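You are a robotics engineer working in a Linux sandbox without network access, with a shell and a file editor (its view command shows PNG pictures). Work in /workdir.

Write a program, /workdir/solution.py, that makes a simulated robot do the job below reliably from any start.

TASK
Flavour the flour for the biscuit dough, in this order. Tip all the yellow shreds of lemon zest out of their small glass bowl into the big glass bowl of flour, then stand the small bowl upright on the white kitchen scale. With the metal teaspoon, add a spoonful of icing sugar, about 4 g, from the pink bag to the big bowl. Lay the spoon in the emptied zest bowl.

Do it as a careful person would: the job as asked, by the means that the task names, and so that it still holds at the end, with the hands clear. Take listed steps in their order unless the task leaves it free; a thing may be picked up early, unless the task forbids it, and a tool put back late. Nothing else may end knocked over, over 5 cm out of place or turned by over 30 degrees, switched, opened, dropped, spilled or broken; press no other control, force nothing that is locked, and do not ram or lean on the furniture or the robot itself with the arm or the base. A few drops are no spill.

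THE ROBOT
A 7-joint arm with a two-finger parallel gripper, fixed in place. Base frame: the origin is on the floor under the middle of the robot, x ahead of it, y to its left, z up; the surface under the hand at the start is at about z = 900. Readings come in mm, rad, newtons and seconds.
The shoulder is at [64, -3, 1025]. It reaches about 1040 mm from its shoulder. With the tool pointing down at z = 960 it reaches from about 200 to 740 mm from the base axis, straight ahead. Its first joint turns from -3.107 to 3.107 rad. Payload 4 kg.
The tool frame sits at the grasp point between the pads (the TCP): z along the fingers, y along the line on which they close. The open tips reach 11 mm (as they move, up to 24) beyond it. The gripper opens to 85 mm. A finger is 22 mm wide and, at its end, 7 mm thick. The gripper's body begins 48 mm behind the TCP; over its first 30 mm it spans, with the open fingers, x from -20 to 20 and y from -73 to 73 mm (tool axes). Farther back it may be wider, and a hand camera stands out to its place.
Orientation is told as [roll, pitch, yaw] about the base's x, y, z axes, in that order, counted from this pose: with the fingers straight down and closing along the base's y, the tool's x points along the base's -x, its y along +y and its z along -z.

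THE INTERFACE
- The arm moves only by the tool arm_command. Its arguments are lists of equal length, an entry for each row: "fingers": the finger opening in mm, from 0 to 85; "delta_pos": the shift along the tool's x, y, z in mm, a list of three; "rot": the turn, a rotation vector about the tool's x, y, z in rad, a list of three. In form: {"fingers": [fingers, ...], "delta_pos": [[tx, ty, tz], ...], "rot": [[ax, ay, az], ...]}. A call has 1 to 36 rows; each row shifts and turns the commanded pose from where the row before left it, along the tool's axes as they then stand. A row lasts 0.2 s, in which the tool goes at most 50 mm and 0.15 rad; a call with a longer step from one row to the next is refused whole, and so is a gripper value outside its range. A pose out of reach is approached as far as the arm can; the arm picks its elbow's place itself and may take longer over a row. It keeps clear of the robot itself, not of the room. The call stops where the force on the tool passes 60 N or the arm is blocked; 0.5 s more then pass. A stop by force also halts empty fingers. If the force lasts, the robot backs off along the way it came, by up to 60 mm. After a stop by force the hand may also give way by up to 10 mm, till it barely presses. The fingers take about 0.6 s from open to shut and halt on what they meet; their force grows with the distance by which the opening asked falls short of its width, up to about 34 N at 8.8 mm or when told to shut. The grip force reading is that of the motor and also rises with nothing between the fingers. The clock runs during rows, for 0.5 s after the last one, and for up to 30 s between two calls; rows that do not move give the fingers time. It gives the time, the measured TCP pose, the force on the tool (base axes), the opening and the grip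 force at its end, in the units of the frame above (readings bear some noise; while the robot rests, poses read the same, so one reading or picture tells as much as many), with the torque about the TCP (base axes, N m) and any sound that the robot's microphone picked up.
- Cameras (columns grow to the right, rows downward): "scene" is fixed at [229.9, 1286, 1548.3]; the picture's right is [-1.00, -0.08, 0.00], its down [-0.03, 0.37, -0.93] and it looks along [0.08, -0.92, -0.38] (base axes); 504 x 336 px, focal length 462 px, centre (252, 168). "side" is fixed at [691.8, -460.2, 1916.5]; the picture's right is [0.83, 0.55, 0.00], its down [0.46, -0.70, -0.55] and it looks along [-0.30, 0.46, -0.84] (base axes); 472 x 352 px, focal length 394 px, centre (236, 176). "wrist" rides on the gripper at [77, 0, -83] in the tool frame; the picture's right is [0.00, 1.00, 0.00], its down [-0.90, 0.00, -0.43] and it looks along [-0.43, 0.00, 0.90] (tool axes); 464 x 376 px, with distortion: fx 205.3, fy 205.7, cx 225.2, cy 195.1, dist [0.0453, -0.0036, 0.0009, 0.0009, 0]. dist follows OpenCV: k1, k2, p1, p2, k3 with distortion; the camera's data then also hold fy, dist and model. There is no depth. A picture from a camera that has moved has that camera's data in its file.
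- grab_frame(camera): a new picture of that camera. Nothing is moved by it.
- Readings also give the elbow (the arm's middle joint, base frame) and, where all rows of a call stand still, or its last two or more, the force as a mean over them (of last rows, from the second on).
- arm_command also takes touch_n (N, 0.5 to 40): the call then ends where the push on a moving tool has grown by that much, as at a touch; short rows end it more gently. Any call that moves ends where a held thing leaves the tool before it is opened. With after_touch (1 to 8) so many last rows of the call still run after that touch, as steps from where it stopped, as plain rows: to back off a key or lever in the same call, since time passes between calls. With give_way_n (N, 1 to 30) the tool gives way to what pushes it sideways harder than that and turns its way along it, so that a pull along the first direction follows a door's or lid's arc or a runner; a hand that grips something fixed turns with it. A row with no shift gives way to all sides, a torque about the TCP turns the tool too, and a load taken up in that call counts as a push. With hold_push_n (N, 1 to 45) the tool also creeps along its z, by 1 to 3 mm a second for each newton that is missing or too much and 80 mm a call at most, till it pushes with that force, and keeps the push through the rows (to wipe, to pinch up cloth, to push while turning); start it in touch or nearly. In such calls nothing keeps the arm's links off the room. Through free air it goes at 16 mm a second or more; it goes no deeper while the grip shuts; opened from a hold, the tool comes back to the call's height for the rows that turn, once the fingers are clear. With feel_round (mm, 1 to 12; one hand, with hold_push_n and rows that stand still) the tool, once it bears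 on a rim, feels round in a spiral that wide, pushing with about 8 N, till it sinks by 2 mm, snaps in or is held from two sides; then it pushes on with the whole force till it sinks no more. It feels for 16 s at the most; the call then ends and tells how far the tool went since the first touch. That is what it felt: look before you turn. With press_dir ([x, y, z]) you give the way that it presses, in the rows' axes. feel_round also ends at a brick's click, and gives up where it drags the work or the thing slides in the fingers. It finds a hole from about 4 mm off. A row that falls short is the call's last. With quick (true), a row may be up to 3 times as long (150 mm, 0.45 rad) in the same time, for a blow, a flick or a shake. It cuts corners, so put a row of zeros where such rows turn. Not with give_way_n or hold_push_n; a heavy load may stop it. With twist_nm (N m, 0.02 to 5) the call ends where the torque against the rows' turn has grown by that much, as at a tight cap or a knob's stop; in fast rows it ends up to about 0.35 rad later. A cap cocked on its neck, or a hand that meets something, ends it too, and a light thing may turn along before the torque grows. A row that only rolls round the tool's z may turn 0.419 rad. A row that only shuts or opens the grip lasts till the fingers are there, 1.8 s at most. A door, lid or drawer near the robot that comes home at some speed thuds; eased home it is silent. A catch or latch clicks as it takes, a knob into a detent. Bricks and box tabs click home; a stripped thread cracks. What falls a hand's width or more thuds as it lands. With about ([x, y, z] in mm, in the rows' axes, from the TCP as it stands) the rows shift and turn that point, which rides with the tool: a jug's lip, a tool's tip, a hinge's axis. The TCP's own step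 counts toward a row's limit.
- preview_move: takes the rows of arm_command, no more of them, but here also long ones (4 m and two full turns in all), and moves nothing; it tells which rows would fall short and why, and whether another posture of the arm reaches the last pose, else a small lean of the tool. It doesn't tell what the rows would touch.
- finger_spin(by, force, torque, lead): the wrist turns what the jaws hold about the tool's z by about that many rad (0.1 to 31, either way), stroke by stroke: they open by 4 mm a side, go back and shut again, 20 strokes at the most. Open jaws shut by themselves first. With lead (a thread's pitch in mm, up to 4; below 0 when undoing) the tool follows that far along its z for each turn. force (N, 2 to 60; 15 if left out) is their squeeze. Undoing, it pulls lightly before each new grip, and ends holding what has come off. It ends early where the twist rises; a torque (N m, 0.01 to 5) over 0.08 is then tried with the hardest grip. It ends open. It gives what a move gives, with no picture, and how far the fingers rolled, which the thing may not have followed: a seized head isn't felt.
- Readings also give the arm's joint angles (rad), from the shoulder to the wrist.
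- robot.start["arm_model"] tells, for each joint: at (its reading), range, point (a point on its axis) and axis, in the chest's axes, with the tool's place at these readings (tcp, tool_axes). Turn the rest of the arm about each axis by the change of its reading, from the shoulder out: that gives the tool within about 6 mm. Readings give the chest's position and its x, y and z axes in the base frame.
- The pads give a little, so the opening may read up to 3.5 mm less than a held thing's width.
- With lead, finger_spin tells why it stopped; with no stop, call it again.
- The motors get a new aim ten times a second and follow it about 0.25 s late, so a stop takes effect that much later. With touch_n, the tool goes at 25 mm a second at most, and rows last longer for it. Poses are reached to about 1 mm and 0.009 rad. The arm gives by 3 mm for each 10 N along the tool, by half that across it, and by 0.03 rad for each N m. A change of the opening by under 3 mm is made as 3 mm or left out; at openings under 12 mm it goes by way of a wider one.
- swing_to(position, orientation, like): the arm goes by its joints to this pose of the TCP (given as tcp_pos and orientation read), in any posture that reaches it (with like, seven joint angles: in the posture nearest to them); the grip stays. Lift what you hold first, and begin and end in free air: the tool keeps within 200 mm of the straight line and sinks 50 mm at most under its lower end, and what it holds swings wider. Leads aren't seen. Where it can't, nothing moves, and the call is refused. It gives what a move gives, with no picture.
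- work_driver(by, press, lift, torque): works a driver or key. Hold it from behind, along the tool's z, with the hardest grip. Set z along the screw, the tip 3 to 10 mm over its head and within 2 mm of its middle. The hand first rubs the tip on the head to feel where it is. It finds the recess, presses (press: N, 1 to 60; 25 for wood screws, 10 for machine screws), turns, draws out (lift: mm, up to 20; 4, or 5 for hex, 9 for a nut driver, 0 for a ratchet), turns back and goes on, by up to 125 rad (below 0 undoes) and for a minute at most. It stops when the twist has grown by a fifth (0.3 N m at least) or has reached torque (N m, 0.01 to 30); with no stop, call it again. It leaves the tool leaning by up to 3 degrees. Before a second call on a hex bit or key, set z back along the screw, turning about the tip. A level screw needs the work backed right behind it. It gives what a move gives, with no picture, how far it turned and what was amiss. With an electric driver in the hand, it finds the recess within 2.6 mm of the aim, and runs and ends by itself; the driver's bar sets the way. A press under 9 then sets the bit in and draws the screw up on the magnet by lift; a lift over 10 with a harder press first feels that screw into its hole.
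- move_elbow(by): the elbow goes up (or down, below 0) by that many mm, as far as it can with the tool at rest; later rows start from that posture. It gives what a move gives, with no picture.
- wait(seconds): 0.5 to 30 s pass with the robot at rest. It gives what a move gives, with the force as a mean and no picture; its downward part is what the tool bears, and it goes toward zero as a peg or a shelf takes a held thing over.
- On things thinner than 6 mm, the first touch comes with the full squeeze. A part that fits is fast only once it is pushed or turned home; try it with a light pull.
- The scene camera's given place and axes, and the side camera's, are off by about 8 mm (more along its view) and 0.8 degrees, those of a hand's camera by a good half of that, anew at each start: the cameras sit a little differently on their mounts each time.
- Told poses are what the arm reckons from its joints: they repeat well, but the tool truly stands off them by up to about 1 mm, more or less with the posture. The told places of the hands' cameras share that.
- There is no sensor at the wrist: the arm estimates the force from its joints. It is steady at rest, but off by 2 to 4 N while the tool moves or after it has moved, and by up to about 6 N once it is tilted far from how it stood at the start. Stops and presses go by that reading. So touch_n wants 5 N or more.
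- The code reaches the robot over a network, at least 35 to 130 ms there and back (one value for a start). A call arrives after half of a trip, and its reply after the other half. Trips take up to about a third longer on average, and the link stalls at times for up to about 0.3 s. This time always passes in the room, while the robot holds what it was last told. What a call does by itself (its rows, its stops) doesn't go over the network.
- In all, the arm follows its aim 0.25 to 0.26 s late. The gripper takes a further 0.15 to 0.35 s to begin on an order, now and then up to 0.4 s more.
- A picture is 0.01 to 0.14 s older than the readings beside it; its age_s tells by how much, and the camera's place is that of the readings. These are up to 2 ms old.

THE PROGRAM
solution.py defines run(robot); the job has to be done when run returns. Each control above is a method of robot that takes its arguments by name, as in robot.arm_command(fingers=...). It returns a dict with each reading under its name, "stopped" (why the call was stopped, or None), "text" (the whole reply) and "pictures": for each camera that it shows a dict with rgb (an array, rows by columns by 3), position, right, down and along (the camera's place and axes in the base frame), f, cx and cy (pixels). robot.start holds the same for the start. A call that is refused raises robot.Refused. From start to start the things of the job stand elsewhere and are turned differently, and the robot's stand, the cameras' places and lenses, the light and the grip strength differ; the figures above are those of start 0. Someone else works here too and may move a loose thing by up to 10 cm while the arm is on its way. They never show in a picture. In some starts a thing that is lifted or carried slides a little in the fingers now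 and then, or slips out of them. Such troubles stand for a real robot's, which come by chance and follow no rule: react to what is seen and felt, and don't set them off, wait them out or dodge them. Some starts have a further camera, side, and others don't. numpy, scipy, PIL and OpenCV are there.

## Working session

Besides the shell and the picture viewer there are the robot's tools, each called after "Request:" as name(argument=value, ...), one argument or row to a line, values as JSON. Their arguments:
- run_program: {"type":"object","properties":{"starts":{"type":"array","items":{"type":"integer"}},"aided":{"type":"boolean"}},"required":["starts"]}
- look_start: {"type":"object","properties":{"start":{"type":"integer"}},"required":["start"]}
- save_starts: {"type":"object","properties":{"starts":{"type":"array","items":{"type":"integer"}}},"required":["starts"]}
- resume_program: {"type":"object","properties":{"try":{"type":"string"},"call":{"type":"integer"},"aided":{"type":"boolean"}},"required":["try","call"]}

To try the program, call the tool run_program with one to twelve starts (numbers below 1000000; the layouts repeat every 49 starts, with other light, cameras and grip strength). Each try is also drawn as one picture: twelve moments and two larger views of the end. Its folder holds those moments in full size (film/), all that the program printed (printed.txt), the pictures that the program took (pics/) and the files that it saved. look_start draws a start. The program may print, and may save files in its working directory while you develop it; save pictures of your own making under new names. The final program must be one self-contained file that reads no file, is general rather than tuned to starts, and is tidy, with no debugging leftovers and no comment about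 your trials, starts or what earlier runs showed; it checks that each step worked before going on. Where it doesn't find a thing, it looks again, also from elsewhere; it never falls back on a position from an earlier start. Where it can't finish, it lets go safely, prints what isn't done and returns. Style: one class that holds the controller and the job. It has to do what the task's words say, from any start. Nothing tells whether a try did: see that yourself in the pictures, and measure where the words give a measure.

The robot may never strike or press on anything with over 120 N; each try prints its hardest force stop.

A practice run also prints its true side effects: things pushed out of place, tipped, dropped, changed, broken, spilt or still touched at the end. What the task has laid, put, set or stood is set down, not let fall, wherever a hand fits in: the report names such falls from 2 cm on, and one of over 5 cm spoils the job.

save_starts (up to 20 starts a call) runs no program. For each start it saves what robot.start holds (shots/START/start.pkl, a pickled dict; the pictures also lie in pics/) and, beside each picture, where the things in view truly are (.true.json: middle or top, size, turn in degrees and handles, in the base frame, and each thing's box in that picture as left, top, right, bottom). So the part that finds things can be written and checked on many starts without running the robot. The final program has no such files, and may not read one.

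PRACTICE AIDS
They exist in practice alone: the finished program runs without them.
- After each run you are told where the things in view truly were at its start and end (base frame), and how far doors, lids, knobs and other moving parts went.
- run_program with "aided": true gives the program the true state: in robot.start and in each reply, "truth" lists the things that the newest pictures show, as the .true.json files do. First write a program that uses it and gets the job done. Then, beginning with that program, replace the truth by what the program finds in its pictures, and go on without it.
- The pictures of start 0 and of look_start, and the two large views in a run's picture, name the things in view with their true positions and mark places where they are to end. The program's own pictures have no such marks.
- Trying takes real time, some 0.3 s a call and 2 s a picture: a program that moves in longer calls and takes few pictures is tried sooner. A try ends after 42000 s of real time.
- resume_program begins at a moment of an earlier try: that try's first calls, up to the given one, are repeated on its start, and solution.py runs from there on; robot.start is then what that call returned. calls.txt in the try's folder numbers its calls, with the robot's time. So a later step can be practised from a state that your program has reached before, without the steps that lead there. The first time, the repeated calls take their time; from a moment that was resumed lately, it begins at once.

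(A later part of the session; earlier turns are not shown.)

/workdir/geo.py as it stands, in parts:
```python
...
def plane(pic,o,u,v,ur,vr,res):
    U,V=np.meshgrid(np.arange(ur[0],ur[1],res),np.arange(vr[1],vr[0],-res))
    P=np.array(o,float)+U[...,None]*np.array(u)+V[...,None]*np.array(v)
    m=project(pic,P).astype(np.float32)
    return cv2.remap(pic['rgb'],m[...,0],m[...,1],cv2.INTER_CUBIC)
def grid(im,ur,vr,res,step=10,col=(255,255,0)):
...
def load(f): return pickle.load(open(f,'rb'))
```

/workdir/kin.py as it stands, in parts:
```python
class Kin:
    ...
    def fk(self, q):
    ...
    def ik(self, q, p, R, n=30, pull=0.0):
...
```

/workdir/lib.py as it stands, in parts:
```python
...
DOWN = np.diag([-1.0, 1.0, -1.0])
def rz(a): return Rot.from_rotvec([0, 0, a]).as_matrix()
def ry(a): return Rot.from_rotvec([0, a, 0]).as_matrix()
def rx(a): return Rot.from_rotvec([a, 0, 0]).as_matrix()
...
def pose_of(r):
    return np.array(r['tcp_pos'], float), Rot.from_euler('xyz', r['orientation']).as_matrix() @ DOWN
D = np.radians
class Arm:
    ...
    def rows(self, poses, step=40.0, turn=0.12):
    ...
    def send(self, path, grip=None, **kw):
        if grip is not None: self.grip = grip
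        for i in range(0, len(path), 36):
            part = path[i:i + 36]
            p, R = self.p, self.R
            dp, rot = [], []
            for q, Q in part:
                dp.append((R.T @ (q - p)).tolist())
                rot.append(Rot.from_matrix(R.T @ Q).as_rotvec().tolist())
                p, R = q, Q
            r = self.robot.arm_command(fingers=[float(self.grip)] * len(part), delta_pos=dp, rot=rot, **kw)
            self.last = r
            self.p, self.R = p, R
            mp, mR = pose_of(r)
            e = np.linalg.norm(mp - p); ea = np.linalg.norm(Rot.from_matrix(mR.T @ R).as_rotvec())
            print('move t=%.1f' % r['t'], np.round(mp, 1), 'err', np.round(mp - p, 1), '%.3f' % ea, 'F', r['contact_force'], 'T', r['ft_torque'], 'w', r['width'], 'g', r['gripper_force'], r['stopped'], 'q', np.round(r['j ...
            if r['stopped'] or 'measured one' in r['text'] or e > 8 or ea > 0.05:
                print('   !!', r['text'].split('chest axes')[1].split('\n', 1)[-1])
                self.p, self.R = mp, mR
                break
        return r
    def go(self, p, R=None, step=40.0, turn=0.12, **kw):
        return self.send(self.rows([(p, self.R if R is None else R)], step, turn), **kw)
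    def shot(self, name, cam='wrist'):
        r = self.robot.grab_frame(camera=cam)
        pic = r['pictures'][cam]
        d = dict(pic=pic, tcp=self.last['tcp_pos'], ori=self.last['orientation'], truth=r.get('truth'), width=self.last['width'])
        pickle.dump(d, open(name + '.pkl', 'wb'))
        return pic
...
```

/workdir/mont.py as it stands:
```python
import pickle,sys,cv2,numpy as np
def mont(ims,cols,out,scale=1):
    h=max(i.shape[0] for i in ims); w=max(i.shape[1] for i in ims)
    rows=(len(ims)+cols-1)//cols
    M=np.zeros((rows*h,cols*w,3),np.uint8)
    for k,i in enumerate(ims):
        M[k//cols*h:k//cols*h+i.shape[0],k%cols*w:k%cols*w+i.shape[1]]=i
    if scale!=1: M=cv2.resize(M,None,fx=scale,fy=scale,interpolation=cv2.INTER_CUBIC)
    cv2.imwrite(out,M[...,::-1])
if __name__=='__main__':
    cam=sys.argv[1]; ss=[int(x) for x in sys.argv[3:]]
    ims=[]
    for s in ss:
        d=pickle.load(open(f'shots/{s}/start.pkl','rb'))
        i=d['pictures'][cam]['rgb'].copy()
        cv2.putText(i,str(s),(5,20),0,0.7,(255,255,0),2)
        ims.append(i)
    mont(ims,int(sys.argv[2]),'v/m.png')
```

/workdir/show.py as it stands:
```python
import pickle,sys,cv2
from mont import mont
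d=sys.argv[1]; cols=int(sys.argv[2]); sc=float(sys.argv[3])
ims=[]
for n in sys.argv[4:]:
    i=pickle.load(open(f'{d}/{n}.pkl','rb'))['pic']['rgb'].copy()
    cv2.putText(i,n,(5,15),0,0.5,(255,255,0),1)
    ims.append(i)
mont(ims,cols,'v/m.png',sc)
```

View /workdir/v/m.png

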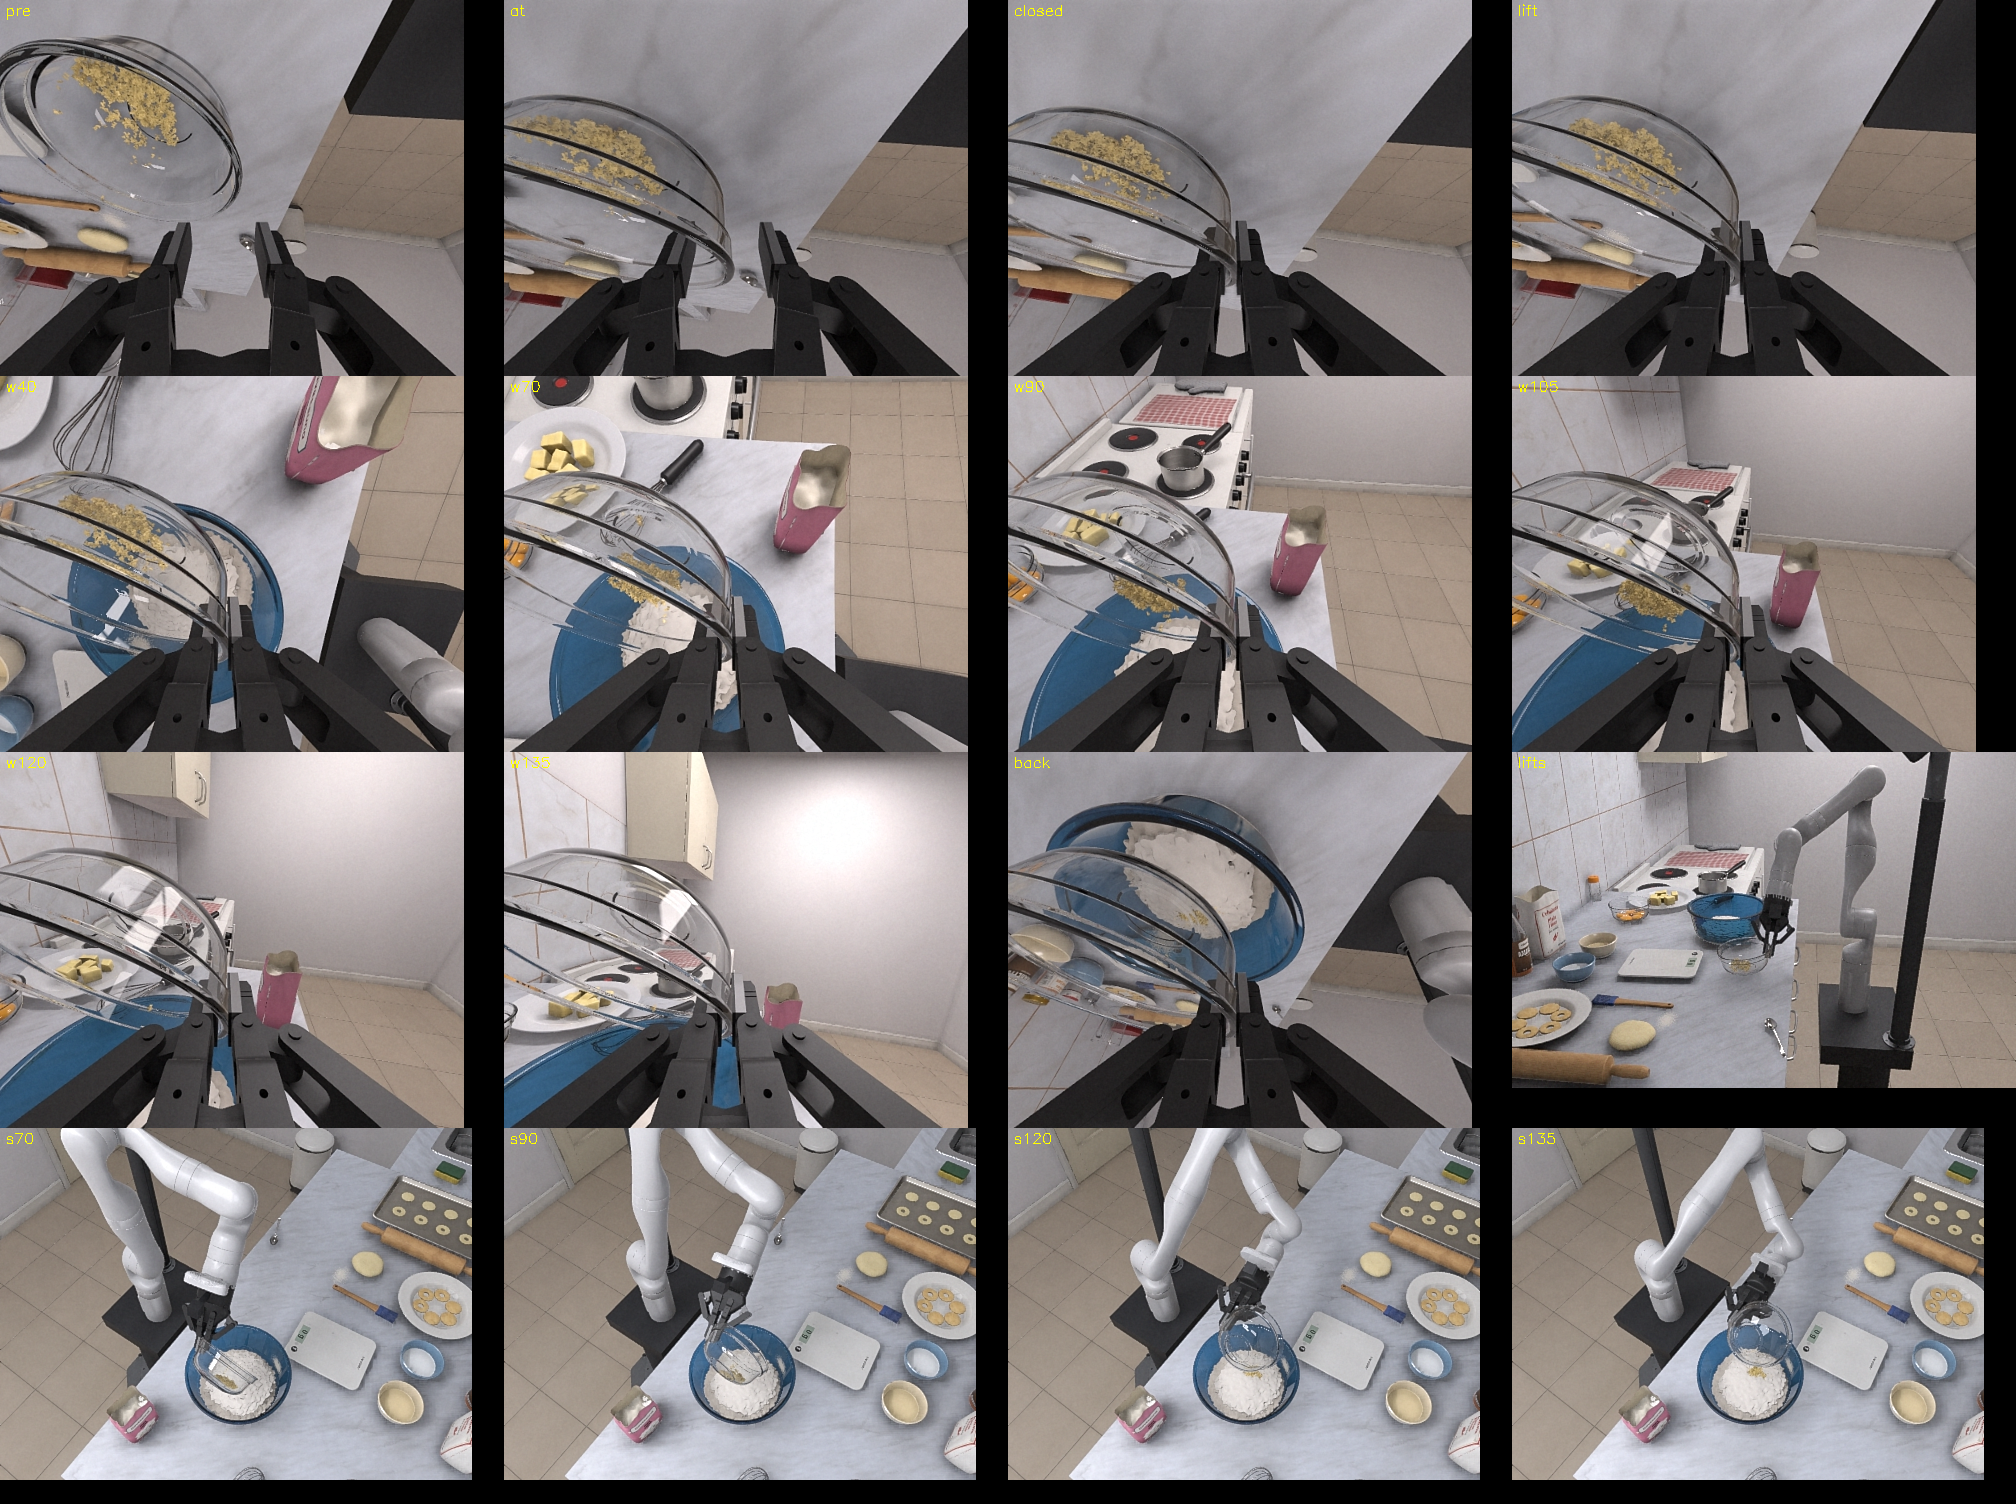

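```bash
cd /workdir; cat > z.py <<'E'
from geo import *
from mont import mont
ims=[]
for d,ns in (('runs/005_start10/',['over','zest0','zest1']),('runs/004_start0/',['bag0','bag1','bag2'])):
  for n in ns:
    p=load(d+n+'.pkl')['pic']
    c=(400,100) if '005' in d else (400,-330)
    o=plane(p,[*c,900],[0,-1,0],[1,0,0],(-300,300),(-200,250),1.0)
    g=np.log(o.astype(np.float32).mean(-1)+10)
    h=cv2.GaussianBlur(g,(0,0),1.5)-cv2.GaussianBlur(g,(0,0),8)
    ims.append(np.repeat(np.clip(128+h*3000,0,255).astype(np.uint8)[...,None],3,-1))
mont(ims,3,'v/m.png')
E
python3 z.py
```

```text
(no output)
```

View /workdir/v/m.png

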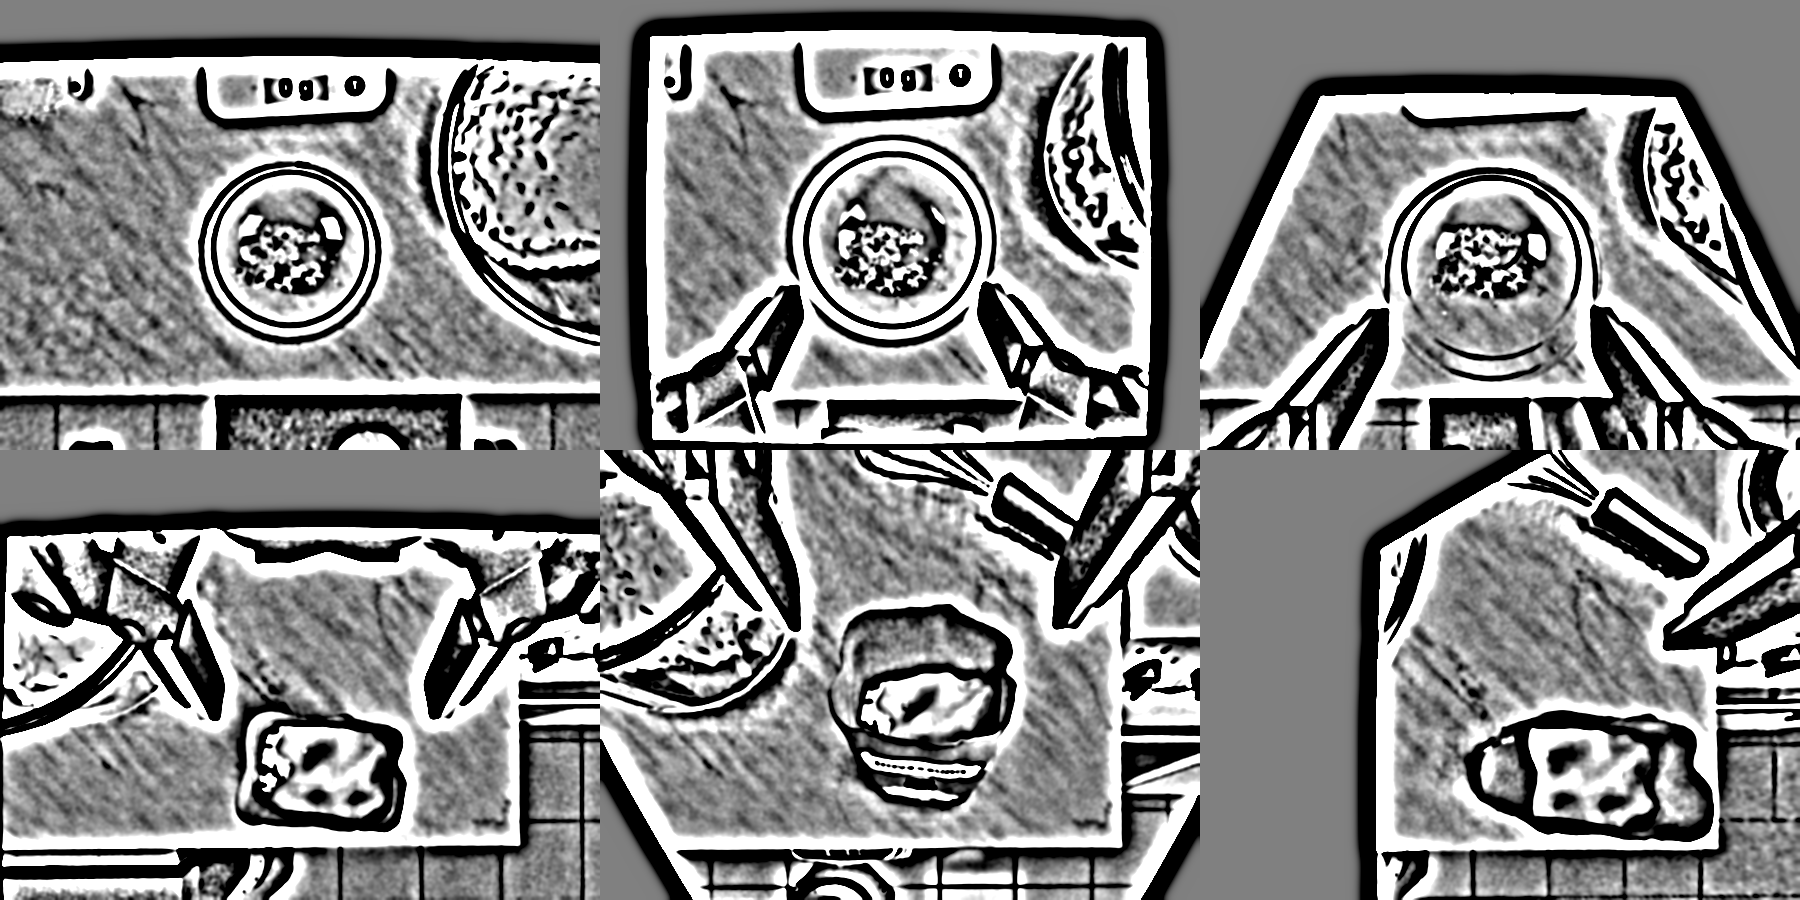

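```bash
cd /workdir; cat > cal.py <<'E'
import numpy as np, cv2, time
from scipy.optimize import least_squares
from scipy.spatial.transform import Rotation as Rot
from geo import *
TOP=900.
class View:
    def __init__(s,pic,fix=np.zeros(6)):
        s.rgb=pic['rgb']; s.p0=np.array(pic['position'],float)
        s.A0=Rot.from_matrix(np.array([pic['right'],pic['down'],pic['along']]).T).as_matrix()
        s.K=np.array([[pic['f'],0,pic['cx']],[0,pic.get('fy',pic['f']),pic['cy']],[0,0,1]])
        s.dist=np.array(pic.get('dist',np.zeros(5)),float); s.correct(fix)
    def correct(s,fix):
        s.p=s.p0+s.A0@fix[:3]; s.A=s.A0@Rot.from_rotvec(fix[3:]).as_matrix()
    def pixels(s,P):
        d=(np.asarray(P,float)-s.p)@s.A; z=np.maximum(d[...,2],1e-3)
        x,y=np.clip(d[...,0]/z,-2,2),np.clip(d[...,1]/z,-2,2)
        k1,k2,p1,p2,k3=s.dist; r2=x*x+y*y; k=1+r2*(k1+r2*(k2+r2*k3))
        return np.stack([s.K[0,2]+s.K[0,0]*(x*k+2*p1*x*y+p2*(r2+2*x*x)),s.K[1,2]+s.K[1,1]*(y*k+p1*(r2+2*y*y)+2*p2*x*y)],-1)
    def rays(s,uv):
        n=cv2.undistortPoints(np.array(uv,float).reshape(-1,1,2),s.K,s.dist).reshape(-1,2)
        return np.c_[n,np.ones(len(n))]
    def on_level(s,uv,z):
        d=s.rays(uv)@s.A.T
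        return s.p+d*((z-s.p[2])/d[:,2])[:,None]
    def sample(s,P,img=None):
        m=s.pixels(P).astype(np.float32)
        return cv2.remap(s.rgb if img is None else img,m[...,0],m[...,1],cv2.INTER_LINEAR)
RES=1.5
X,Y=np.meshgrid(np.arange(150,950,RES),np.arange(-600,750,RES),indexing='ij')
G=np.stack([X,Y,np.full_like(X,TOP)],-1)
def veins(v):
    o=v.sample(G,v.rgb.astype(np.float32))
    g=np.log(o.mean(-1)+5)
    h=cv2.GaussianBlur(g,(0,0),1.0)-cv2.GaussianBlur(g,(0,0),4)
    far=np.linalg.norm(G-v.p,axis=-1)
    bad=(np.abs(h)>0.035)|(o.min(-1)<50)|(o.max(-1)>250)|(far>2.0*(v.p[2]-TOP))
    ok=cv2.dilate(bad.astype(np.uint8),np.ones((9,9),np.uint8))==0
    return (h*ok).astype(np.float32),ok
def pairs(views,half=16,reach=10):
    maps=[veins(v) for v in views]; out=[]
    cover=[cv2.blur(ok.astype(np.float32),(2*half+1,)*2)>0.75 for h,ok in maps]
    m=half+reach
    for i in range(len(views)):
        for j in range(i):
            both=(cover[i]&cover[j])[m:-m:half,m:-m:half]
            for a,b in np.argwhere(both)*half+m:
                c=cv2.matchTemplate(maps[j][0][a-m:a+m+1,b-m:b+m+1],maps[i][0][a-half:a+half+1,b-half:b+half+1],cv2.TM_CCOEFF_NORMED)
                u,w=np.unravel_index(c.argmax(),c.shape)
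                if c[u,w]<0.5 or min(u,w)==0 or max(u,w)==2*reach: continue
                n=c[u-1:u+2,w-1:w+2]
                gr=np.array([n[2,1]-n[0,1],n[1,2]-n[1,0]])/2
                xy=(n[2,2]+n[0,0]-n[0,2]-n[2,0])/4
                H=-np.array([[n[2,1]+n[0,1]-2*n[1,1],xy],[xy,n[1,2]+n[1,0]-2*n[1,1]]])
                if np.linalg.eigvalsh(H)[0]<0.01: continue
                d=(np.array([u,w])-reach+np.linalg.solve(H,gr))*RES
                out.append((i,j,views[i].rays(views[i].pixels(G[a,b]))[0],views[j].rays(views[j].pixels(G[a,b]+[*d,0]))[0]))
    return out
def solve(views,M,x0):
    I,J,ri,rj=(np.array(x) for x in zip(*M))
    P0=np.array([v.p0 for v in views]); A0=np.array([v.A0 for v in views])
    def hit(x,k,r):
        p=(P0+A0@x[:3])[k]; d=np.einsum('nij,nj->ni',(A0@Rot.from_rotvec(x[3:]).as_matrix())[k],r)
        return p[:,:2]+d[:,:2]*((TOP-p[:,2])/d[:,2])[:,None]
    def res(x): return np.r_[(hit(x,I,ri)-hit(x,J,rj)).ravel(),x[:3]/4,x[3:]/0.008]
    x=x0
    for f in (4,1): x=least_squares(res,x,loss='cauchy',f_scale=f,x_scale=[1,1,1,.003,.003,.003]).x
    e=np.linalg.norm(res(x)[:-6].reshape(-1,2),axis=1)
    return x,e
def calibrate(views,verbose=True):
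    x=np.zeros(6)
    for it in range(2):
        M=pairs(views); x,e=solve(views,M,x)
        for v in views: v.correct(x)
        if verbose: print(len(M),x[:3].round(2),np.degrees(x[3:]).round(2),np.median(e).round(2),(e<1.5).mean().round(2))
    return x
if __name__=='__main__':
    for d,s,ns in (('runs/005_start10/',10,['over','zest0','zest1','spoon0','spoon1','scale0']),('runs/005_start10/',10,['over','zest0','spoon0']),('runs/004_start0/',0,['bag0','bag1','bag2','bag3'])):
        t=time.time()
        V=[View(load(d+n+'.pkl')['pic']) for n in ns]+[View(load(f'shots/{s}/start.pkl')['pictures']['wrist'])]
        x=calibrate(V); print(time.time()-t); np.save(f'fix{s}_{len(ns)}.npy',x)
E
python3 cal.py
```

```text
151 [0.78 2.61 6.25] [-0.33  0.07  0.5 ] 1.03 0.72
228 [1.46 3.26 6.24] [-0.31  0.06  0.42] 1.11 0.66
1.5546119213104248
64 [0.48 3.01 6.24] [-0.26  0.09  0.54] 0.77 0.83
146 [1.38 3.87 6.11] [-0.24  0.07  0.39] 1.05 0.7
0.8480627536773682
288 [ 2.21  0.6  -1.69] [ 0.21 -0.04  0.26] 1.24 0.62
291 [ 2.26  0.4  -1.78] [ 0.18 -0.05  0.27] 1.25 0.64
1.1668744087219238
```

```bash
cd /workdir; cat > z.py <<'E'
from cal import *
from mont import mont
d='runs/005_start10/'; fix=np.load('fix10_6.npy')
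def pl(v,o,u,w,ur,vr,res,step=10):
    U,V=np.meshgrid(np.arange(ur[0],ur[1],res),np.arange(vr[1],vr[0],-res))
    return grid(v.sample(np.array(o,float)+U[...,None]*np.array(u)+V[...,None]*np.array(w)),ur,vr,res,step)
y=np.radians(-6); u=[np.cos(y),np.sin(y),0]; n=[-np.sin(y),np.cos(y),0]
b=pl(View(load(d+'spoon3.pkl')['pic'],fix),[375,453,900],u,[0,0,1],(-90,90),(-15,25),0.2)
c=pl(View(load(d+'spoon0.pkl')['pic'],fix),[375,453,907],u,n,(-90,90),(-25,25),0.2)
a=pl(View(load(d+'zest0.pkl')['pic'],fix),[405,106,965],[1,0,0],[0,1,0],(-90,90),(-90,90),0.2)
L=np.vstack([a,b,c])
d='runs/004_start0/'; fix=np.load('fix0_4.npy')
y=np.radians(-96); u=[np.cos(y),np.sin(y),0]; n=[-np.sin(y),np.cos(y),0]
R=[pl(View(load(d+k+'.pkl')['pic'],fix),[327,-351,1030],u,n,(-65,65),(-45,45),0.2) for k in ('bag0','bag1','bag2')]
R=np.vstack(R)
cv2.imwrite('v/m.png',np.hstack([L,R[:len(L)]])[...,::-1])
E
python3 z.py
```

```text
(no output)
```

View /workdir/v/m.png

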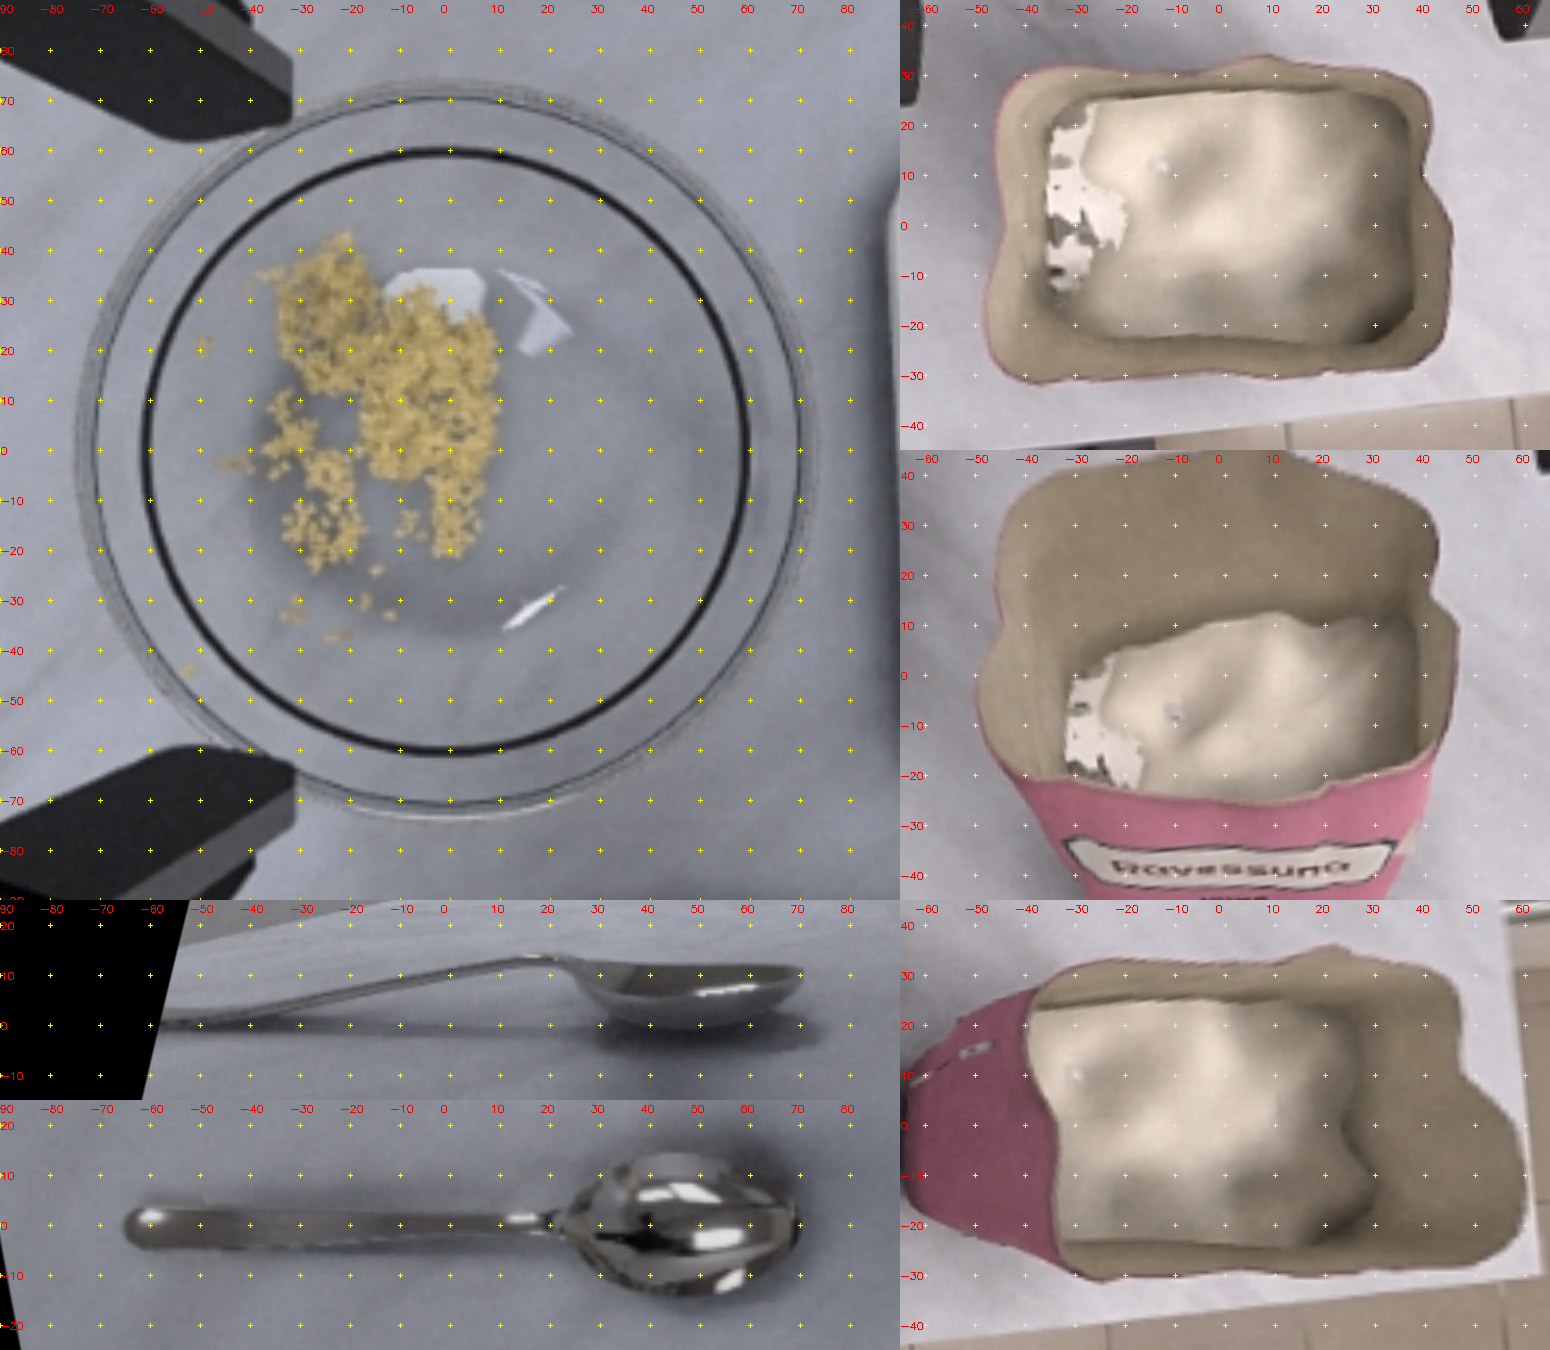

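```bash
cd /workdir; cat > z.py <<'E'
from cal import *
d='runs/004_start0/'; fix=np.load('fix0_4.npy')
y=np.radians(-96); u=np.array([np.cos(y),np.sin(y),0]); n=np.array([-np.sin(y),np.cos(y),0]); o=np.array([327,-351,1030.])
V=[View(load(d+k+'.pkl')['pic'],fix) for k in ('bag0','bag1','bag2')]
def tri(pts):
    A=np.zeros((3,3));b=np.zeros(3)
    for v,q in zip(V,pts):
        if q is None: continue
        r=o+q[0]*u+q[1]*n-v.p; r/=np.linalg.norm(r); M=np.eye(3)-np.outer(r,r); A+=M; b+=M@v.p
    P=np.linalg.solve(A,b); return np.round([(P-o)@u,(P-o)@n,P[2]],1)
print('dot',tri([(-13,12),(-10,-7),(-30,10)]))
print('white tip',tri([(-20,1),(-16.5,-16),None]))
print('dimple',tri([(-2,9),(1,-7),(-16,8)]))
print('dimple2',tri([(-7,-16),None,(-18,-16)]),tri([(17,-15),None,(6,-15)]))
print('rim +n peak',tri([(9,34),None,(22,36)]))
print('rim +u peak',tri([(46,-2),(47,6),(60,-8)]))
print('rim +u notch',tri([(39.5,10),(41,17),(47,12)]))
print('rim +u+n',tri([(41,23),(43,29),(47,23)]))
print('rim -u notch',tri([(-44,1),(-45,10),(-34,0)]))
print('rim -u -n',tri([(-48,-18),(-50,-4),(-35,-18)]))
print('rim -u +n',tri([(-46,18),(-46,22),(-40,18)]))
# rim along the -n wall: near edge seen in bag1
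for a,b0,b1 in [(-30,-31,-20.5),(-10,-29.5,-23.5),(8,-30.5,-25.5),(20,-29,-22.5),(35,-28,-19)]: print('wall-n',tri([(a,b0),(a,b1),None]))
for a,b0,b1 in [(-30,32,40),(-10,30.5,44),(25,31,42)]: print('wall+n',tri([(a,b0),(a,b1),None]))
for a,b0,b1 in [(-20,25.5,4),(-10,26.5,7),(10,27,13),(25,27,10.5)]: print('sugar+n',tri([(a,b0),(a,b1),None]))
print('sugar+u',tri([(38,0),None,(23.5,0)]),tri([(38,-10),None,(29,-10)]))
E
python3 z.py
```

```text
dot [-15.   14.3 991.5]
white tip [-2.300e+01  9.000e-01  9.952e+02]
dimple [-9.000e-01  1.060e+01  9.988e+02]
dimple2 [  -7.6  -18.  1008.5] [  19.4  -16.8 1009.4]
rim +n peak [   7.7   30.4 1048.7]
rim +u peak [  41.6   -4.8 1047.1]
rim +u notch [  37.9   10.1 1039.5]
rim +u+n [  39.7   21.8 1038.1]
rim -u notch [-3.970e+01  2.000e-01  1.045e+03]
rim -u -n [ -42.1  -15.8 1050.2]
rim -u +n [ -43.2   16.7 1038. ]
wall-n [ -26.6  -27.7 1045.7]
wall-n [  -9.2  -27.6 1039.5]
wall-n [   7.7  -28.9 1038. ]
wall-n [  18.8  -27.  1040.2]
wall-n [  32.   -25.5 1043.8]
wall+n [ -27.6   29.9 1041.4]
wall+n [  -8.5   27.3 1048.2]
wall+n [  22.7   28.3 1045.2]
sugar+n [-26.5  31.6 986.5]
sugar+n [-13.2  32.2 991.6]
sugar+n [  11.3   30.9 1004.3]
sugar+n [ 29.7  31.9 998.6]
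sugar+u [4.4700e+01 4.0000e-01 1.0028e+03] [  41.9  -10.8 1014.2]
```

```bash
cd /workdir; cat > z.py <<'E'
exec(open('lib.py').read()); exec(open('kin.py').read())
d=pickle.load(open('shots/0/start.pkl','rb'))
K=Kin(d['arm_model'],np.array(d['chest position']))
np.set_printoptions(precision=2,suppress=True,linewidth=200)
gR = rx(D(-8)) @ ry(-D(30)) @ DOWN; gp = np.array([0, 70.0, -8]); Rb = rz(D(90)); B=[480,-130]
def pose(al):
    R = Rb @ ry(D(al)); lip = np.array([B[0], B[1], 1075 + max(0, 60 - al) * 0.8]); c = lip - R @ np.array([75, 0, 0])
    return c + R @ gp, R @ gR
q=np.array([1.57,-0.86,1.49,1.3,0.35,1.74,-1.48])
for al in range(0,136,5):
    q,e=K.ik(q,*pose(al))
    if al in (40,70,90,105,120,135): print(al,q)
a=Arm(type('R',(),{'start':d}))
q=np.array(d['joint angles']); Z=np.array([390,130,965.])
for tgt in [(Z + Rb @ gp + [0, 0, 150], rz(D(90)) @ DOWN),(Z + Rb @ gp + [0, 0, 60], Rb @ gR),(Z + Rb @ gp , Rb @ gR),(Z + Rb @ gp + [0, 0, 160], Rb @ gR),pose(0)]:
    for p,R in a.rows([tgt],10,0.03): q,e=K.ik(q,p,R)
    a.p,a.R=tgt; print(q)
import glob
C=[]
for s in range(60):
    d=pickle.load(open(f'shots/{s}/start.pkl','rb')); p,R=pose_of(d); w=d['pictures']['wrist']
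    C.append([*(R.T@(w['position']-p)),*np.degrees(R.T@w['along']),w['f'],w['cx'],w['cy'],*w['rgb'].shape[:2],*d['chest position'],*d['arm_model']['point'][1]])
C=np.array(C); print(C.min(0)); print(C.mean(0)); print(C.max(0))
E
python3 z.py; grep move runs/006_start0/printed.txt | sed 's/.*q //'
```

```text
40 [ 1.52 -0.45  1.4   1.56  0.62  1.55 -1.58]
70 [ 1.56 -0.07  1.41  1.8   0.79  1.4  -1.77]
90 [ 1.49  0.31  1.42  1.92  0.79  1.23 -1.82]
105 [ 1.45  0.56  1.36  2.    0.84  1.17 -1.94]
120 [ 1.4   0.82  1.3   2.07  0.89  1.14 -2.08]
135 [ 1.36  1.08  1.23  2.12  0.92  1.13 -2.23]
[ 1.41 -0.12  0.85  1.74  0.09  1.48 -2.14]
[ 1.45 -0.5   1.09  2.24 -0.    0.83 -1.88]
[ 1.64 -0.5   1.35  2.38  0.02  0.6  -1.8 ]
[ 1.33 -0.51  0.86  1.97 -0.03  1.15 -2.  ]
[ 1.57 -0.89  1.46  1.3   0.37  1.74 -1.51]
[  76.03   -0.85  -83.71  -24.75   -0.13   51.68  205.3   225.2   195.1   376.    464.     -0.3    -0.3  1024.6    56.8    -5.4     0.  ]
[  76.94   -0.01  -83.39  -24.66    0.01   51.72  205.3   225.2   195.1   376.    464.      0.     -0.01 1024.79   61.73   -3.54    0.  ]
[  78.02    0.97  -81.65  -24.55    0.16   51.77  205.3   225.2   195.1   376.    464.      0.2     0.2  1025.1    64.8     3.5     0.  ]
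[ 1.34 -0.1   0.79  1.73  0.08  1.49 -2.13]
[ 1.44 -0.48  1.09  2.24 -0.04  0.83 -1.84]
[ 1.62 -0.47  1.36  2.38 -0.04  0.61 -1.73]
[ 1.61 -0.48  1.35  2.39 -0.04  0.6  -1.73]
[ 1.61 -0.48  1.35  2.39 -0.04  0.59 -1.73]
[ 1.51 -0.47  1.22  2.31 -0.04  0.73 -1.78]
[ 1.3  -0.49  0.85  1.97 -0.05  1.16 -1.96]
[ 1.57 -0.86  1.49  1.3   0.35  1.74 -1.48]
[ 1.52 -0.44  1.41  1.56  0.62  1.55 -1.57]
[ 1.54 -0.09  1.37  1.79  0.8   1.41 -1.78]
[ 1.48  0.29  1.38  1.92  0.81  1.26 -1.84]
[ 1.43  0.54  1.32  2.    0.86  1.2  -1.97]
[ 1.39  0.79  1.26  2.07  0.91  1.17 -2.11]
[ 1.35  1.05  1.2   2.12  0.95  1.16 -2.26]
[ 1.57 -0.84  1.53  1.3   0.31  1.72 -1.44]
```

```bash
cd /workdir; tail -4 runs/006_start0/calls.txt; cat >> kin.py <<'E'
    def follow(self, q, path):
        Q = []
        for p, R in path:
            q, e = self.ik(q, p, R, n=12)
            if e > 5e-3: return None
            Q.append(q)
        return np.array(Q)
    def score(self, Q):
        margin = np.minimum(Q - self.lim[:, 0], self.lim[:, 1] - Q).min()
        low = min(self.fk(q)[2][3][2] for q in Q[::3])
        return min(margin, 0.35) * 3 + (low - 1300) / 500 - 0.05 * np.abs(np.diff(Q, axis=0)).sum()
    def posture(self, path):
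        p, R = path[0]
        az = np.arctan2(p[1], p[0] - 60)
        best = (-9, None)
        for sw in (0, -0.9, 0.9):
            for q7 in (-2, 0, 2):
                q, e = self.ik([az + 0.8 * sw, 0.6, sw, 1.4, 0, 1.2, q7], p, R, n=40)
                if e > 2e-3: continue
                Q = self.follow(q, path)
                if Q is None: continue
                s = self.score(Q)
                if s > best[0]: best = (s, Q)
        return best
E
cat > dev.py <<'E'
def rep(a, name, what=(), cam='wrist'):
    a.shot(name, cam)
    t = pickle.load(open(name + '.pkl', 'rb'))['truth']
    for x in t:
        if x['name'] in what: print('  ', name, {k: v for k, v in x.items() if k not in('box','size','name')})
    return {x['name']: x for x in t}
def dense(poses, step=40, turn=0.15):
    a = Arm.__new__(Arm); a.p, a.R = np.array(poses[0][0], float), poses[0][1]
    return [(a.p, a.R)] + a.rows(poses[1:], step, turn)
def swing(a, K, path):
    s, Q = K.posture(dense(path))
    print('posture', round(s, 2), None if Q is None else (Q[0].round(2), Q[-1].round(2)))
    p, R = path[0]
    r = a.robot.swing_to(position=list(map(float, p)), orientation=Rot.from_matrix(R @ DOWN.T).as_euler('xyz').tolist(), like=Q[0].tolist())
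    a.last = r; a.p, a.R = np.array(p, float), R
    print('swing', r['t'], np.round(np.array(r['tcp_pos']) - p, 1), r['joint angles'], r['stopped'], r['text'].split('chest axes')[1].split('\n', 1)[-1])
def kin_of(s):
    d = pickle.load(open(f'/workdir/shots/{s}/start.pkl', 'rb'))
    return Kin(d['arm_model'], np.array(d['chest position']))
E
cat > p3.py <<'E'
def run(robot):
    a = Arm(robot); a.grip = 0
    K = kin_of(0)
    gR = rx(D(-3)) @ ry(-D(30)) @ DOWN
    gp = np.array([-4, 70.0, -8])
    Rb = rz(D(100))
    S = np.array([653, 106, 918 + 65.])
    a.go(S + Rb @ gp + [0, 0, 140], Rb @ gR, step=25)
    a.go(S + Rb @ gp + [0, 0, 15], step=25)
    rep(a, 'pre', ['zest bowl'])
    a.go(S + Rb @ gp + [0, 0, -10], step=3, touch_n=6)
    rep(a, 'down', ['zest bowl'])
    a.go(a.p, grip=30); a.go(a.p, grip=30)
    a.go(a.p + [0, 0, 80], step=20)
    rep(a, 'rel', ['zest bowl'])
    a.go([560, 100, 1120], rz(D(180)) @ ry(D(20)) @ DOWN, grip=85)
    rep(a, 'top', ['zest bowl'])
    # spoon
    T = np.array([278, 414, 900.]); h = D(-70); gam = D(20)
    R = rz(h + np.pi) @ ry(gam) @ DOWN
    u = np.array([np.cos(h), np.sin(h), 0])
    corner = T - u * 52
    p = corner - R @ np.array([-11, 0, 24.])
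    a.go([450, 200, 1150])
    swing(a, K, [(p + [0, 0, 180], R), (p, R)])
    a.go(p + [0, 0, 50], grip=22)
    rep(a, 'sp_pre', ['teaspoon'])
    a.go(p + [0, 0, 8], step=15)
    a.go(p + [0, 0, -6], step=1.5, touch_n=5)
    print('expected', p)
    print(robot.wait(seconds=0.5)['mean force'])
    rep(a, 'sp_at', ['teaspoon'])
E
cat lib.py kin.py dev.py p3.py > solution.py
```

```text
37 36.5 s grab_frame
38 36.6 s grab_frame
39 42.6 s arm_command
40 42.6 s grab_frame
```

Request:
resume_program(
  try="006_start0",
  call=39,
  aided=true,
)

```text
start 0: the program crashed; ended at 58 s after 13 calls; force stops 0; side effects: none; picture: runs/007_start0/film.png
truly, at the start (base frame, mm): zest bowl middle [390.0, 130.0, 933.0], turned -90.0 degrees; glass mixing bowl middle [480.0, -130.0, 959.0], turned -90.0 degrees; kitchen scale pan top [653.0, 106.0, 918.0], turned -87.0 degrees; teaspoon middle [278.0, 414.0, 907.0], turned -70.0 degrees; bag of icing sugar middle [327.0, -351.0, 969.0], turned -96.0 degrees; kitchen scale tare button middle [552.0, 45.0, 919.0], slid to -0.0 (shut 0.0, open 2.0)
truly, at the end (base frame, mm): zest bowl middle [644.0, 102.0, 951.0], turned -77.0 degrees; glass mixing bowl middle [480.0, -130.0, 959.0], turned -90.0 degrees; kitchen scale pan top [653.0, 106.0, 918.0], turned -87.0 degrees; teaspoon middle [278.0, 414.0, 907.0], turned -70.0 degrees; bag of icing sugar middle [327.0, -351.0, 969.0], turned -96.0 degrees; kitchen scale tare button middle [552.0, 45.0, 919.0], slid to -0.0 (shut 0.0, open 2.0); kitchen scale middle [635.0, 105.0, 909.0], turned -87.0 degrees; pastry brush middle [650.0, 310.0, 906.0], turned -2.0 degrees; biscuit dough middle [600.0, 450.0, 912.0]
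truly, parts that move: kitchen scale tare button slides from 0 (shut) to 2 (open) mm: -0 at the start, -0 to -0 on the way, -0 at the end; top baking unit drawer slides from 0 (shut) to 475 (open) mm: 0 at the start, 0 to 0 on the way, 0 at the end
.3  89.  989.3] err [ 0.5 -0.9 24.3] 0.025 F [2.2, -0.5, 1.8] T [0.09, -0.2, 0.14] w 6.0 g 33.0 stopped in row 3: the force on the tool changed by as much as was asked; the commanded pose now lies on the row's line, as far along as the tool got q [ 2.4  -0.94  1.83  1.35  0.41  1.28 -1.78]
   !! stopped in row 3: the force on the tool changed by as much as was asked; the commanded pose now lies on the row's line, as far along as the tool got
   down {'centre': [649.0, 103.0, 955.0], 'yaw': -77.0, 'tilt': 8, 'foot_top_z': [912.0, 999.0]}
move t=50.0 [584.5  88.7 988.4] err [-0.8 -0.3 -0.9] 0.027 F [1.3, -0.5, -0.9] T [0.13, 0.01, 0.15] w 30.0 g 0.0 None q [ 2.41 -0.96  1.84  1.32  0.41  1.31 -1.78]
move t=50.7 [584.5  88.6 988.5] err [-0.8 -0.4 -0.8] 0.027 F [1.5, -0.1, -0.9] T [0.08, 0.03, 0.17] w 30.0 g 0.1 None q [ 2.41 -0.96  1.84  1.32  0.41  1.31 -1.78]
move t=52.8 [ 587.    88.2 1067.5] err [ 1.7 -0.8 -1.8] 0.027 F [2.6, 0.3, 0.1] T [0.01, 0.13, 0.23] w 30.0 g 0.1 None q [ 2.45 -0.88  1.8   1.14  0.35  1.5  -1.8 ]
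   rel {'centre': [644.0, 102.0, 951.0], 'yaw': -77.0, 'tilt': 0, 'foot_top_z': [918.0, 983.0]}
move t=56.3 [ 563.2  100.  1119.6] err [ 3.2  0.  -0.4] 0.026 F [-0.3, -0.7, 0.3] T [0.12, 0.04, 0.17] w 85.2 g 0.0 None q [ 2.51 -0.64  1.55  1.42  0.89  1.5  -0.84]
   top {'centre': [644.0, 102.0, 951.0], 'yaw': -77.0, 'tilt': 0, 'foot_top_z': [918.0, 983.0]}
move t=57.7 [ 451.9  199.8 1151.6] err [ 1.9 -0.2  1.6] 0.023 F [0.1, 1.1, -0.3] T [-0.05, 0.03, 0.05] w 85.2 g 0.1 None q [ 2.61 -0.44  1.47  1.5   0.74  1.53 -1.08]
posture 0.14 (array([ 1.34,  0.71,  0.17,  0.7 ,  0.13,  2.  , -2.38]), array([ 1.36,  0.76,  0.16,  1.18,  0.11,  1.48, -2.48]))
Traceback (most recent call last):
  File "solution.py", line 177, in run
    swing(a, K, [(p + [0, 0, 180], R), (p, R)])
    ~~~~~^^^^^^^^^^^^^^^^^^^^^^^^^^^^^^^^^^^^^^
  File "solution.py", line 147, in swing
    r = a.robot.swing_to(position=list(map(float, p)), orientation=Rot.from_matrix(R @ DOWN.T).as_euler('xyz').tolist(), like=Q[0].tolist())
Refused: it found no way there; nothing moved
```

```bash
cd /workdir; head -8 runs/007_start0/printed.txt | cut -c1-350;  python3 show.py runs/007_start0 2 2 pre down rel top
```

```text
move t=45.9 [ 584.7   90.1 1113.2] err [-0.1  0.2 -1.8] 0.007 F [1.4, -0.4, -3.7] T [0.11, 0.2, 0.27] w 6.0 g 33.3 None q [ 2.48 -0.84  1.79  1.03  0.34  1.61 -1.82]
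move t=47.5 [584.7  89.7 990.5] err [-0.1 -0.2  0.5] 0.013 F [-0.5, -0.1, 2.7] T [0.11, -0.39, 0.28] w 6.0 g 33.5 None q [ 2.4  -0.95  1.83  1.34  0.41  1.29 -1.78]
   pre {'centre': [648.0, 104.0, 956.0], 'yaw': -77.0, 'tilt': 9, 'foot_top_z': [911.0, 1000.0]}
move t=48.8 [585.3  89.  989.3] err [ 0.5 -0.9 24.3] 0.025 F [2.2, -0.5, 1.8] T [0.09, -0.2, 0.14] w 6.0 g 33.0 stopped in row 3: the force on the tool changed by as much as was asked; the commanded pose now lies on the row's line, as far along as the tool got q [ 2.4  -0.94  1.83  1.35  0.41  1.28 -1.78]
   !! stopped in row 3: the force on the tool changed by as much as was asked; the commanded pose now lies on the row's line, as far along as the tool got
   down {'centre': [649.0, 103.0, 955.0], 'yaw': -77.0, 'tilt': 8, 'foot_top_z': [912.0, 999.0]}
move t=50.0 [584.5  88.7 988.4] err [-0.8 -0.3 -0.9] 0.027 F [1.3, -0.5, -0.9] T [0.13, 0.01, 0.15] w 30.0 g 0.0 None q [ 2.41 -0.96  1.84  1.32  0.41  1.31 -1.78]
move t=50.7 [584.5  88.6 988.5] err [-0.8 -0.4 -0.8] 0.027 F [1.5, -0.1, -0.9] T [0.08, 0.03, 0.17] w 30.0 g 0.1 None q [ 2.41 -0.96  1.84  1.32  0.41  1.31 -1.78]
```

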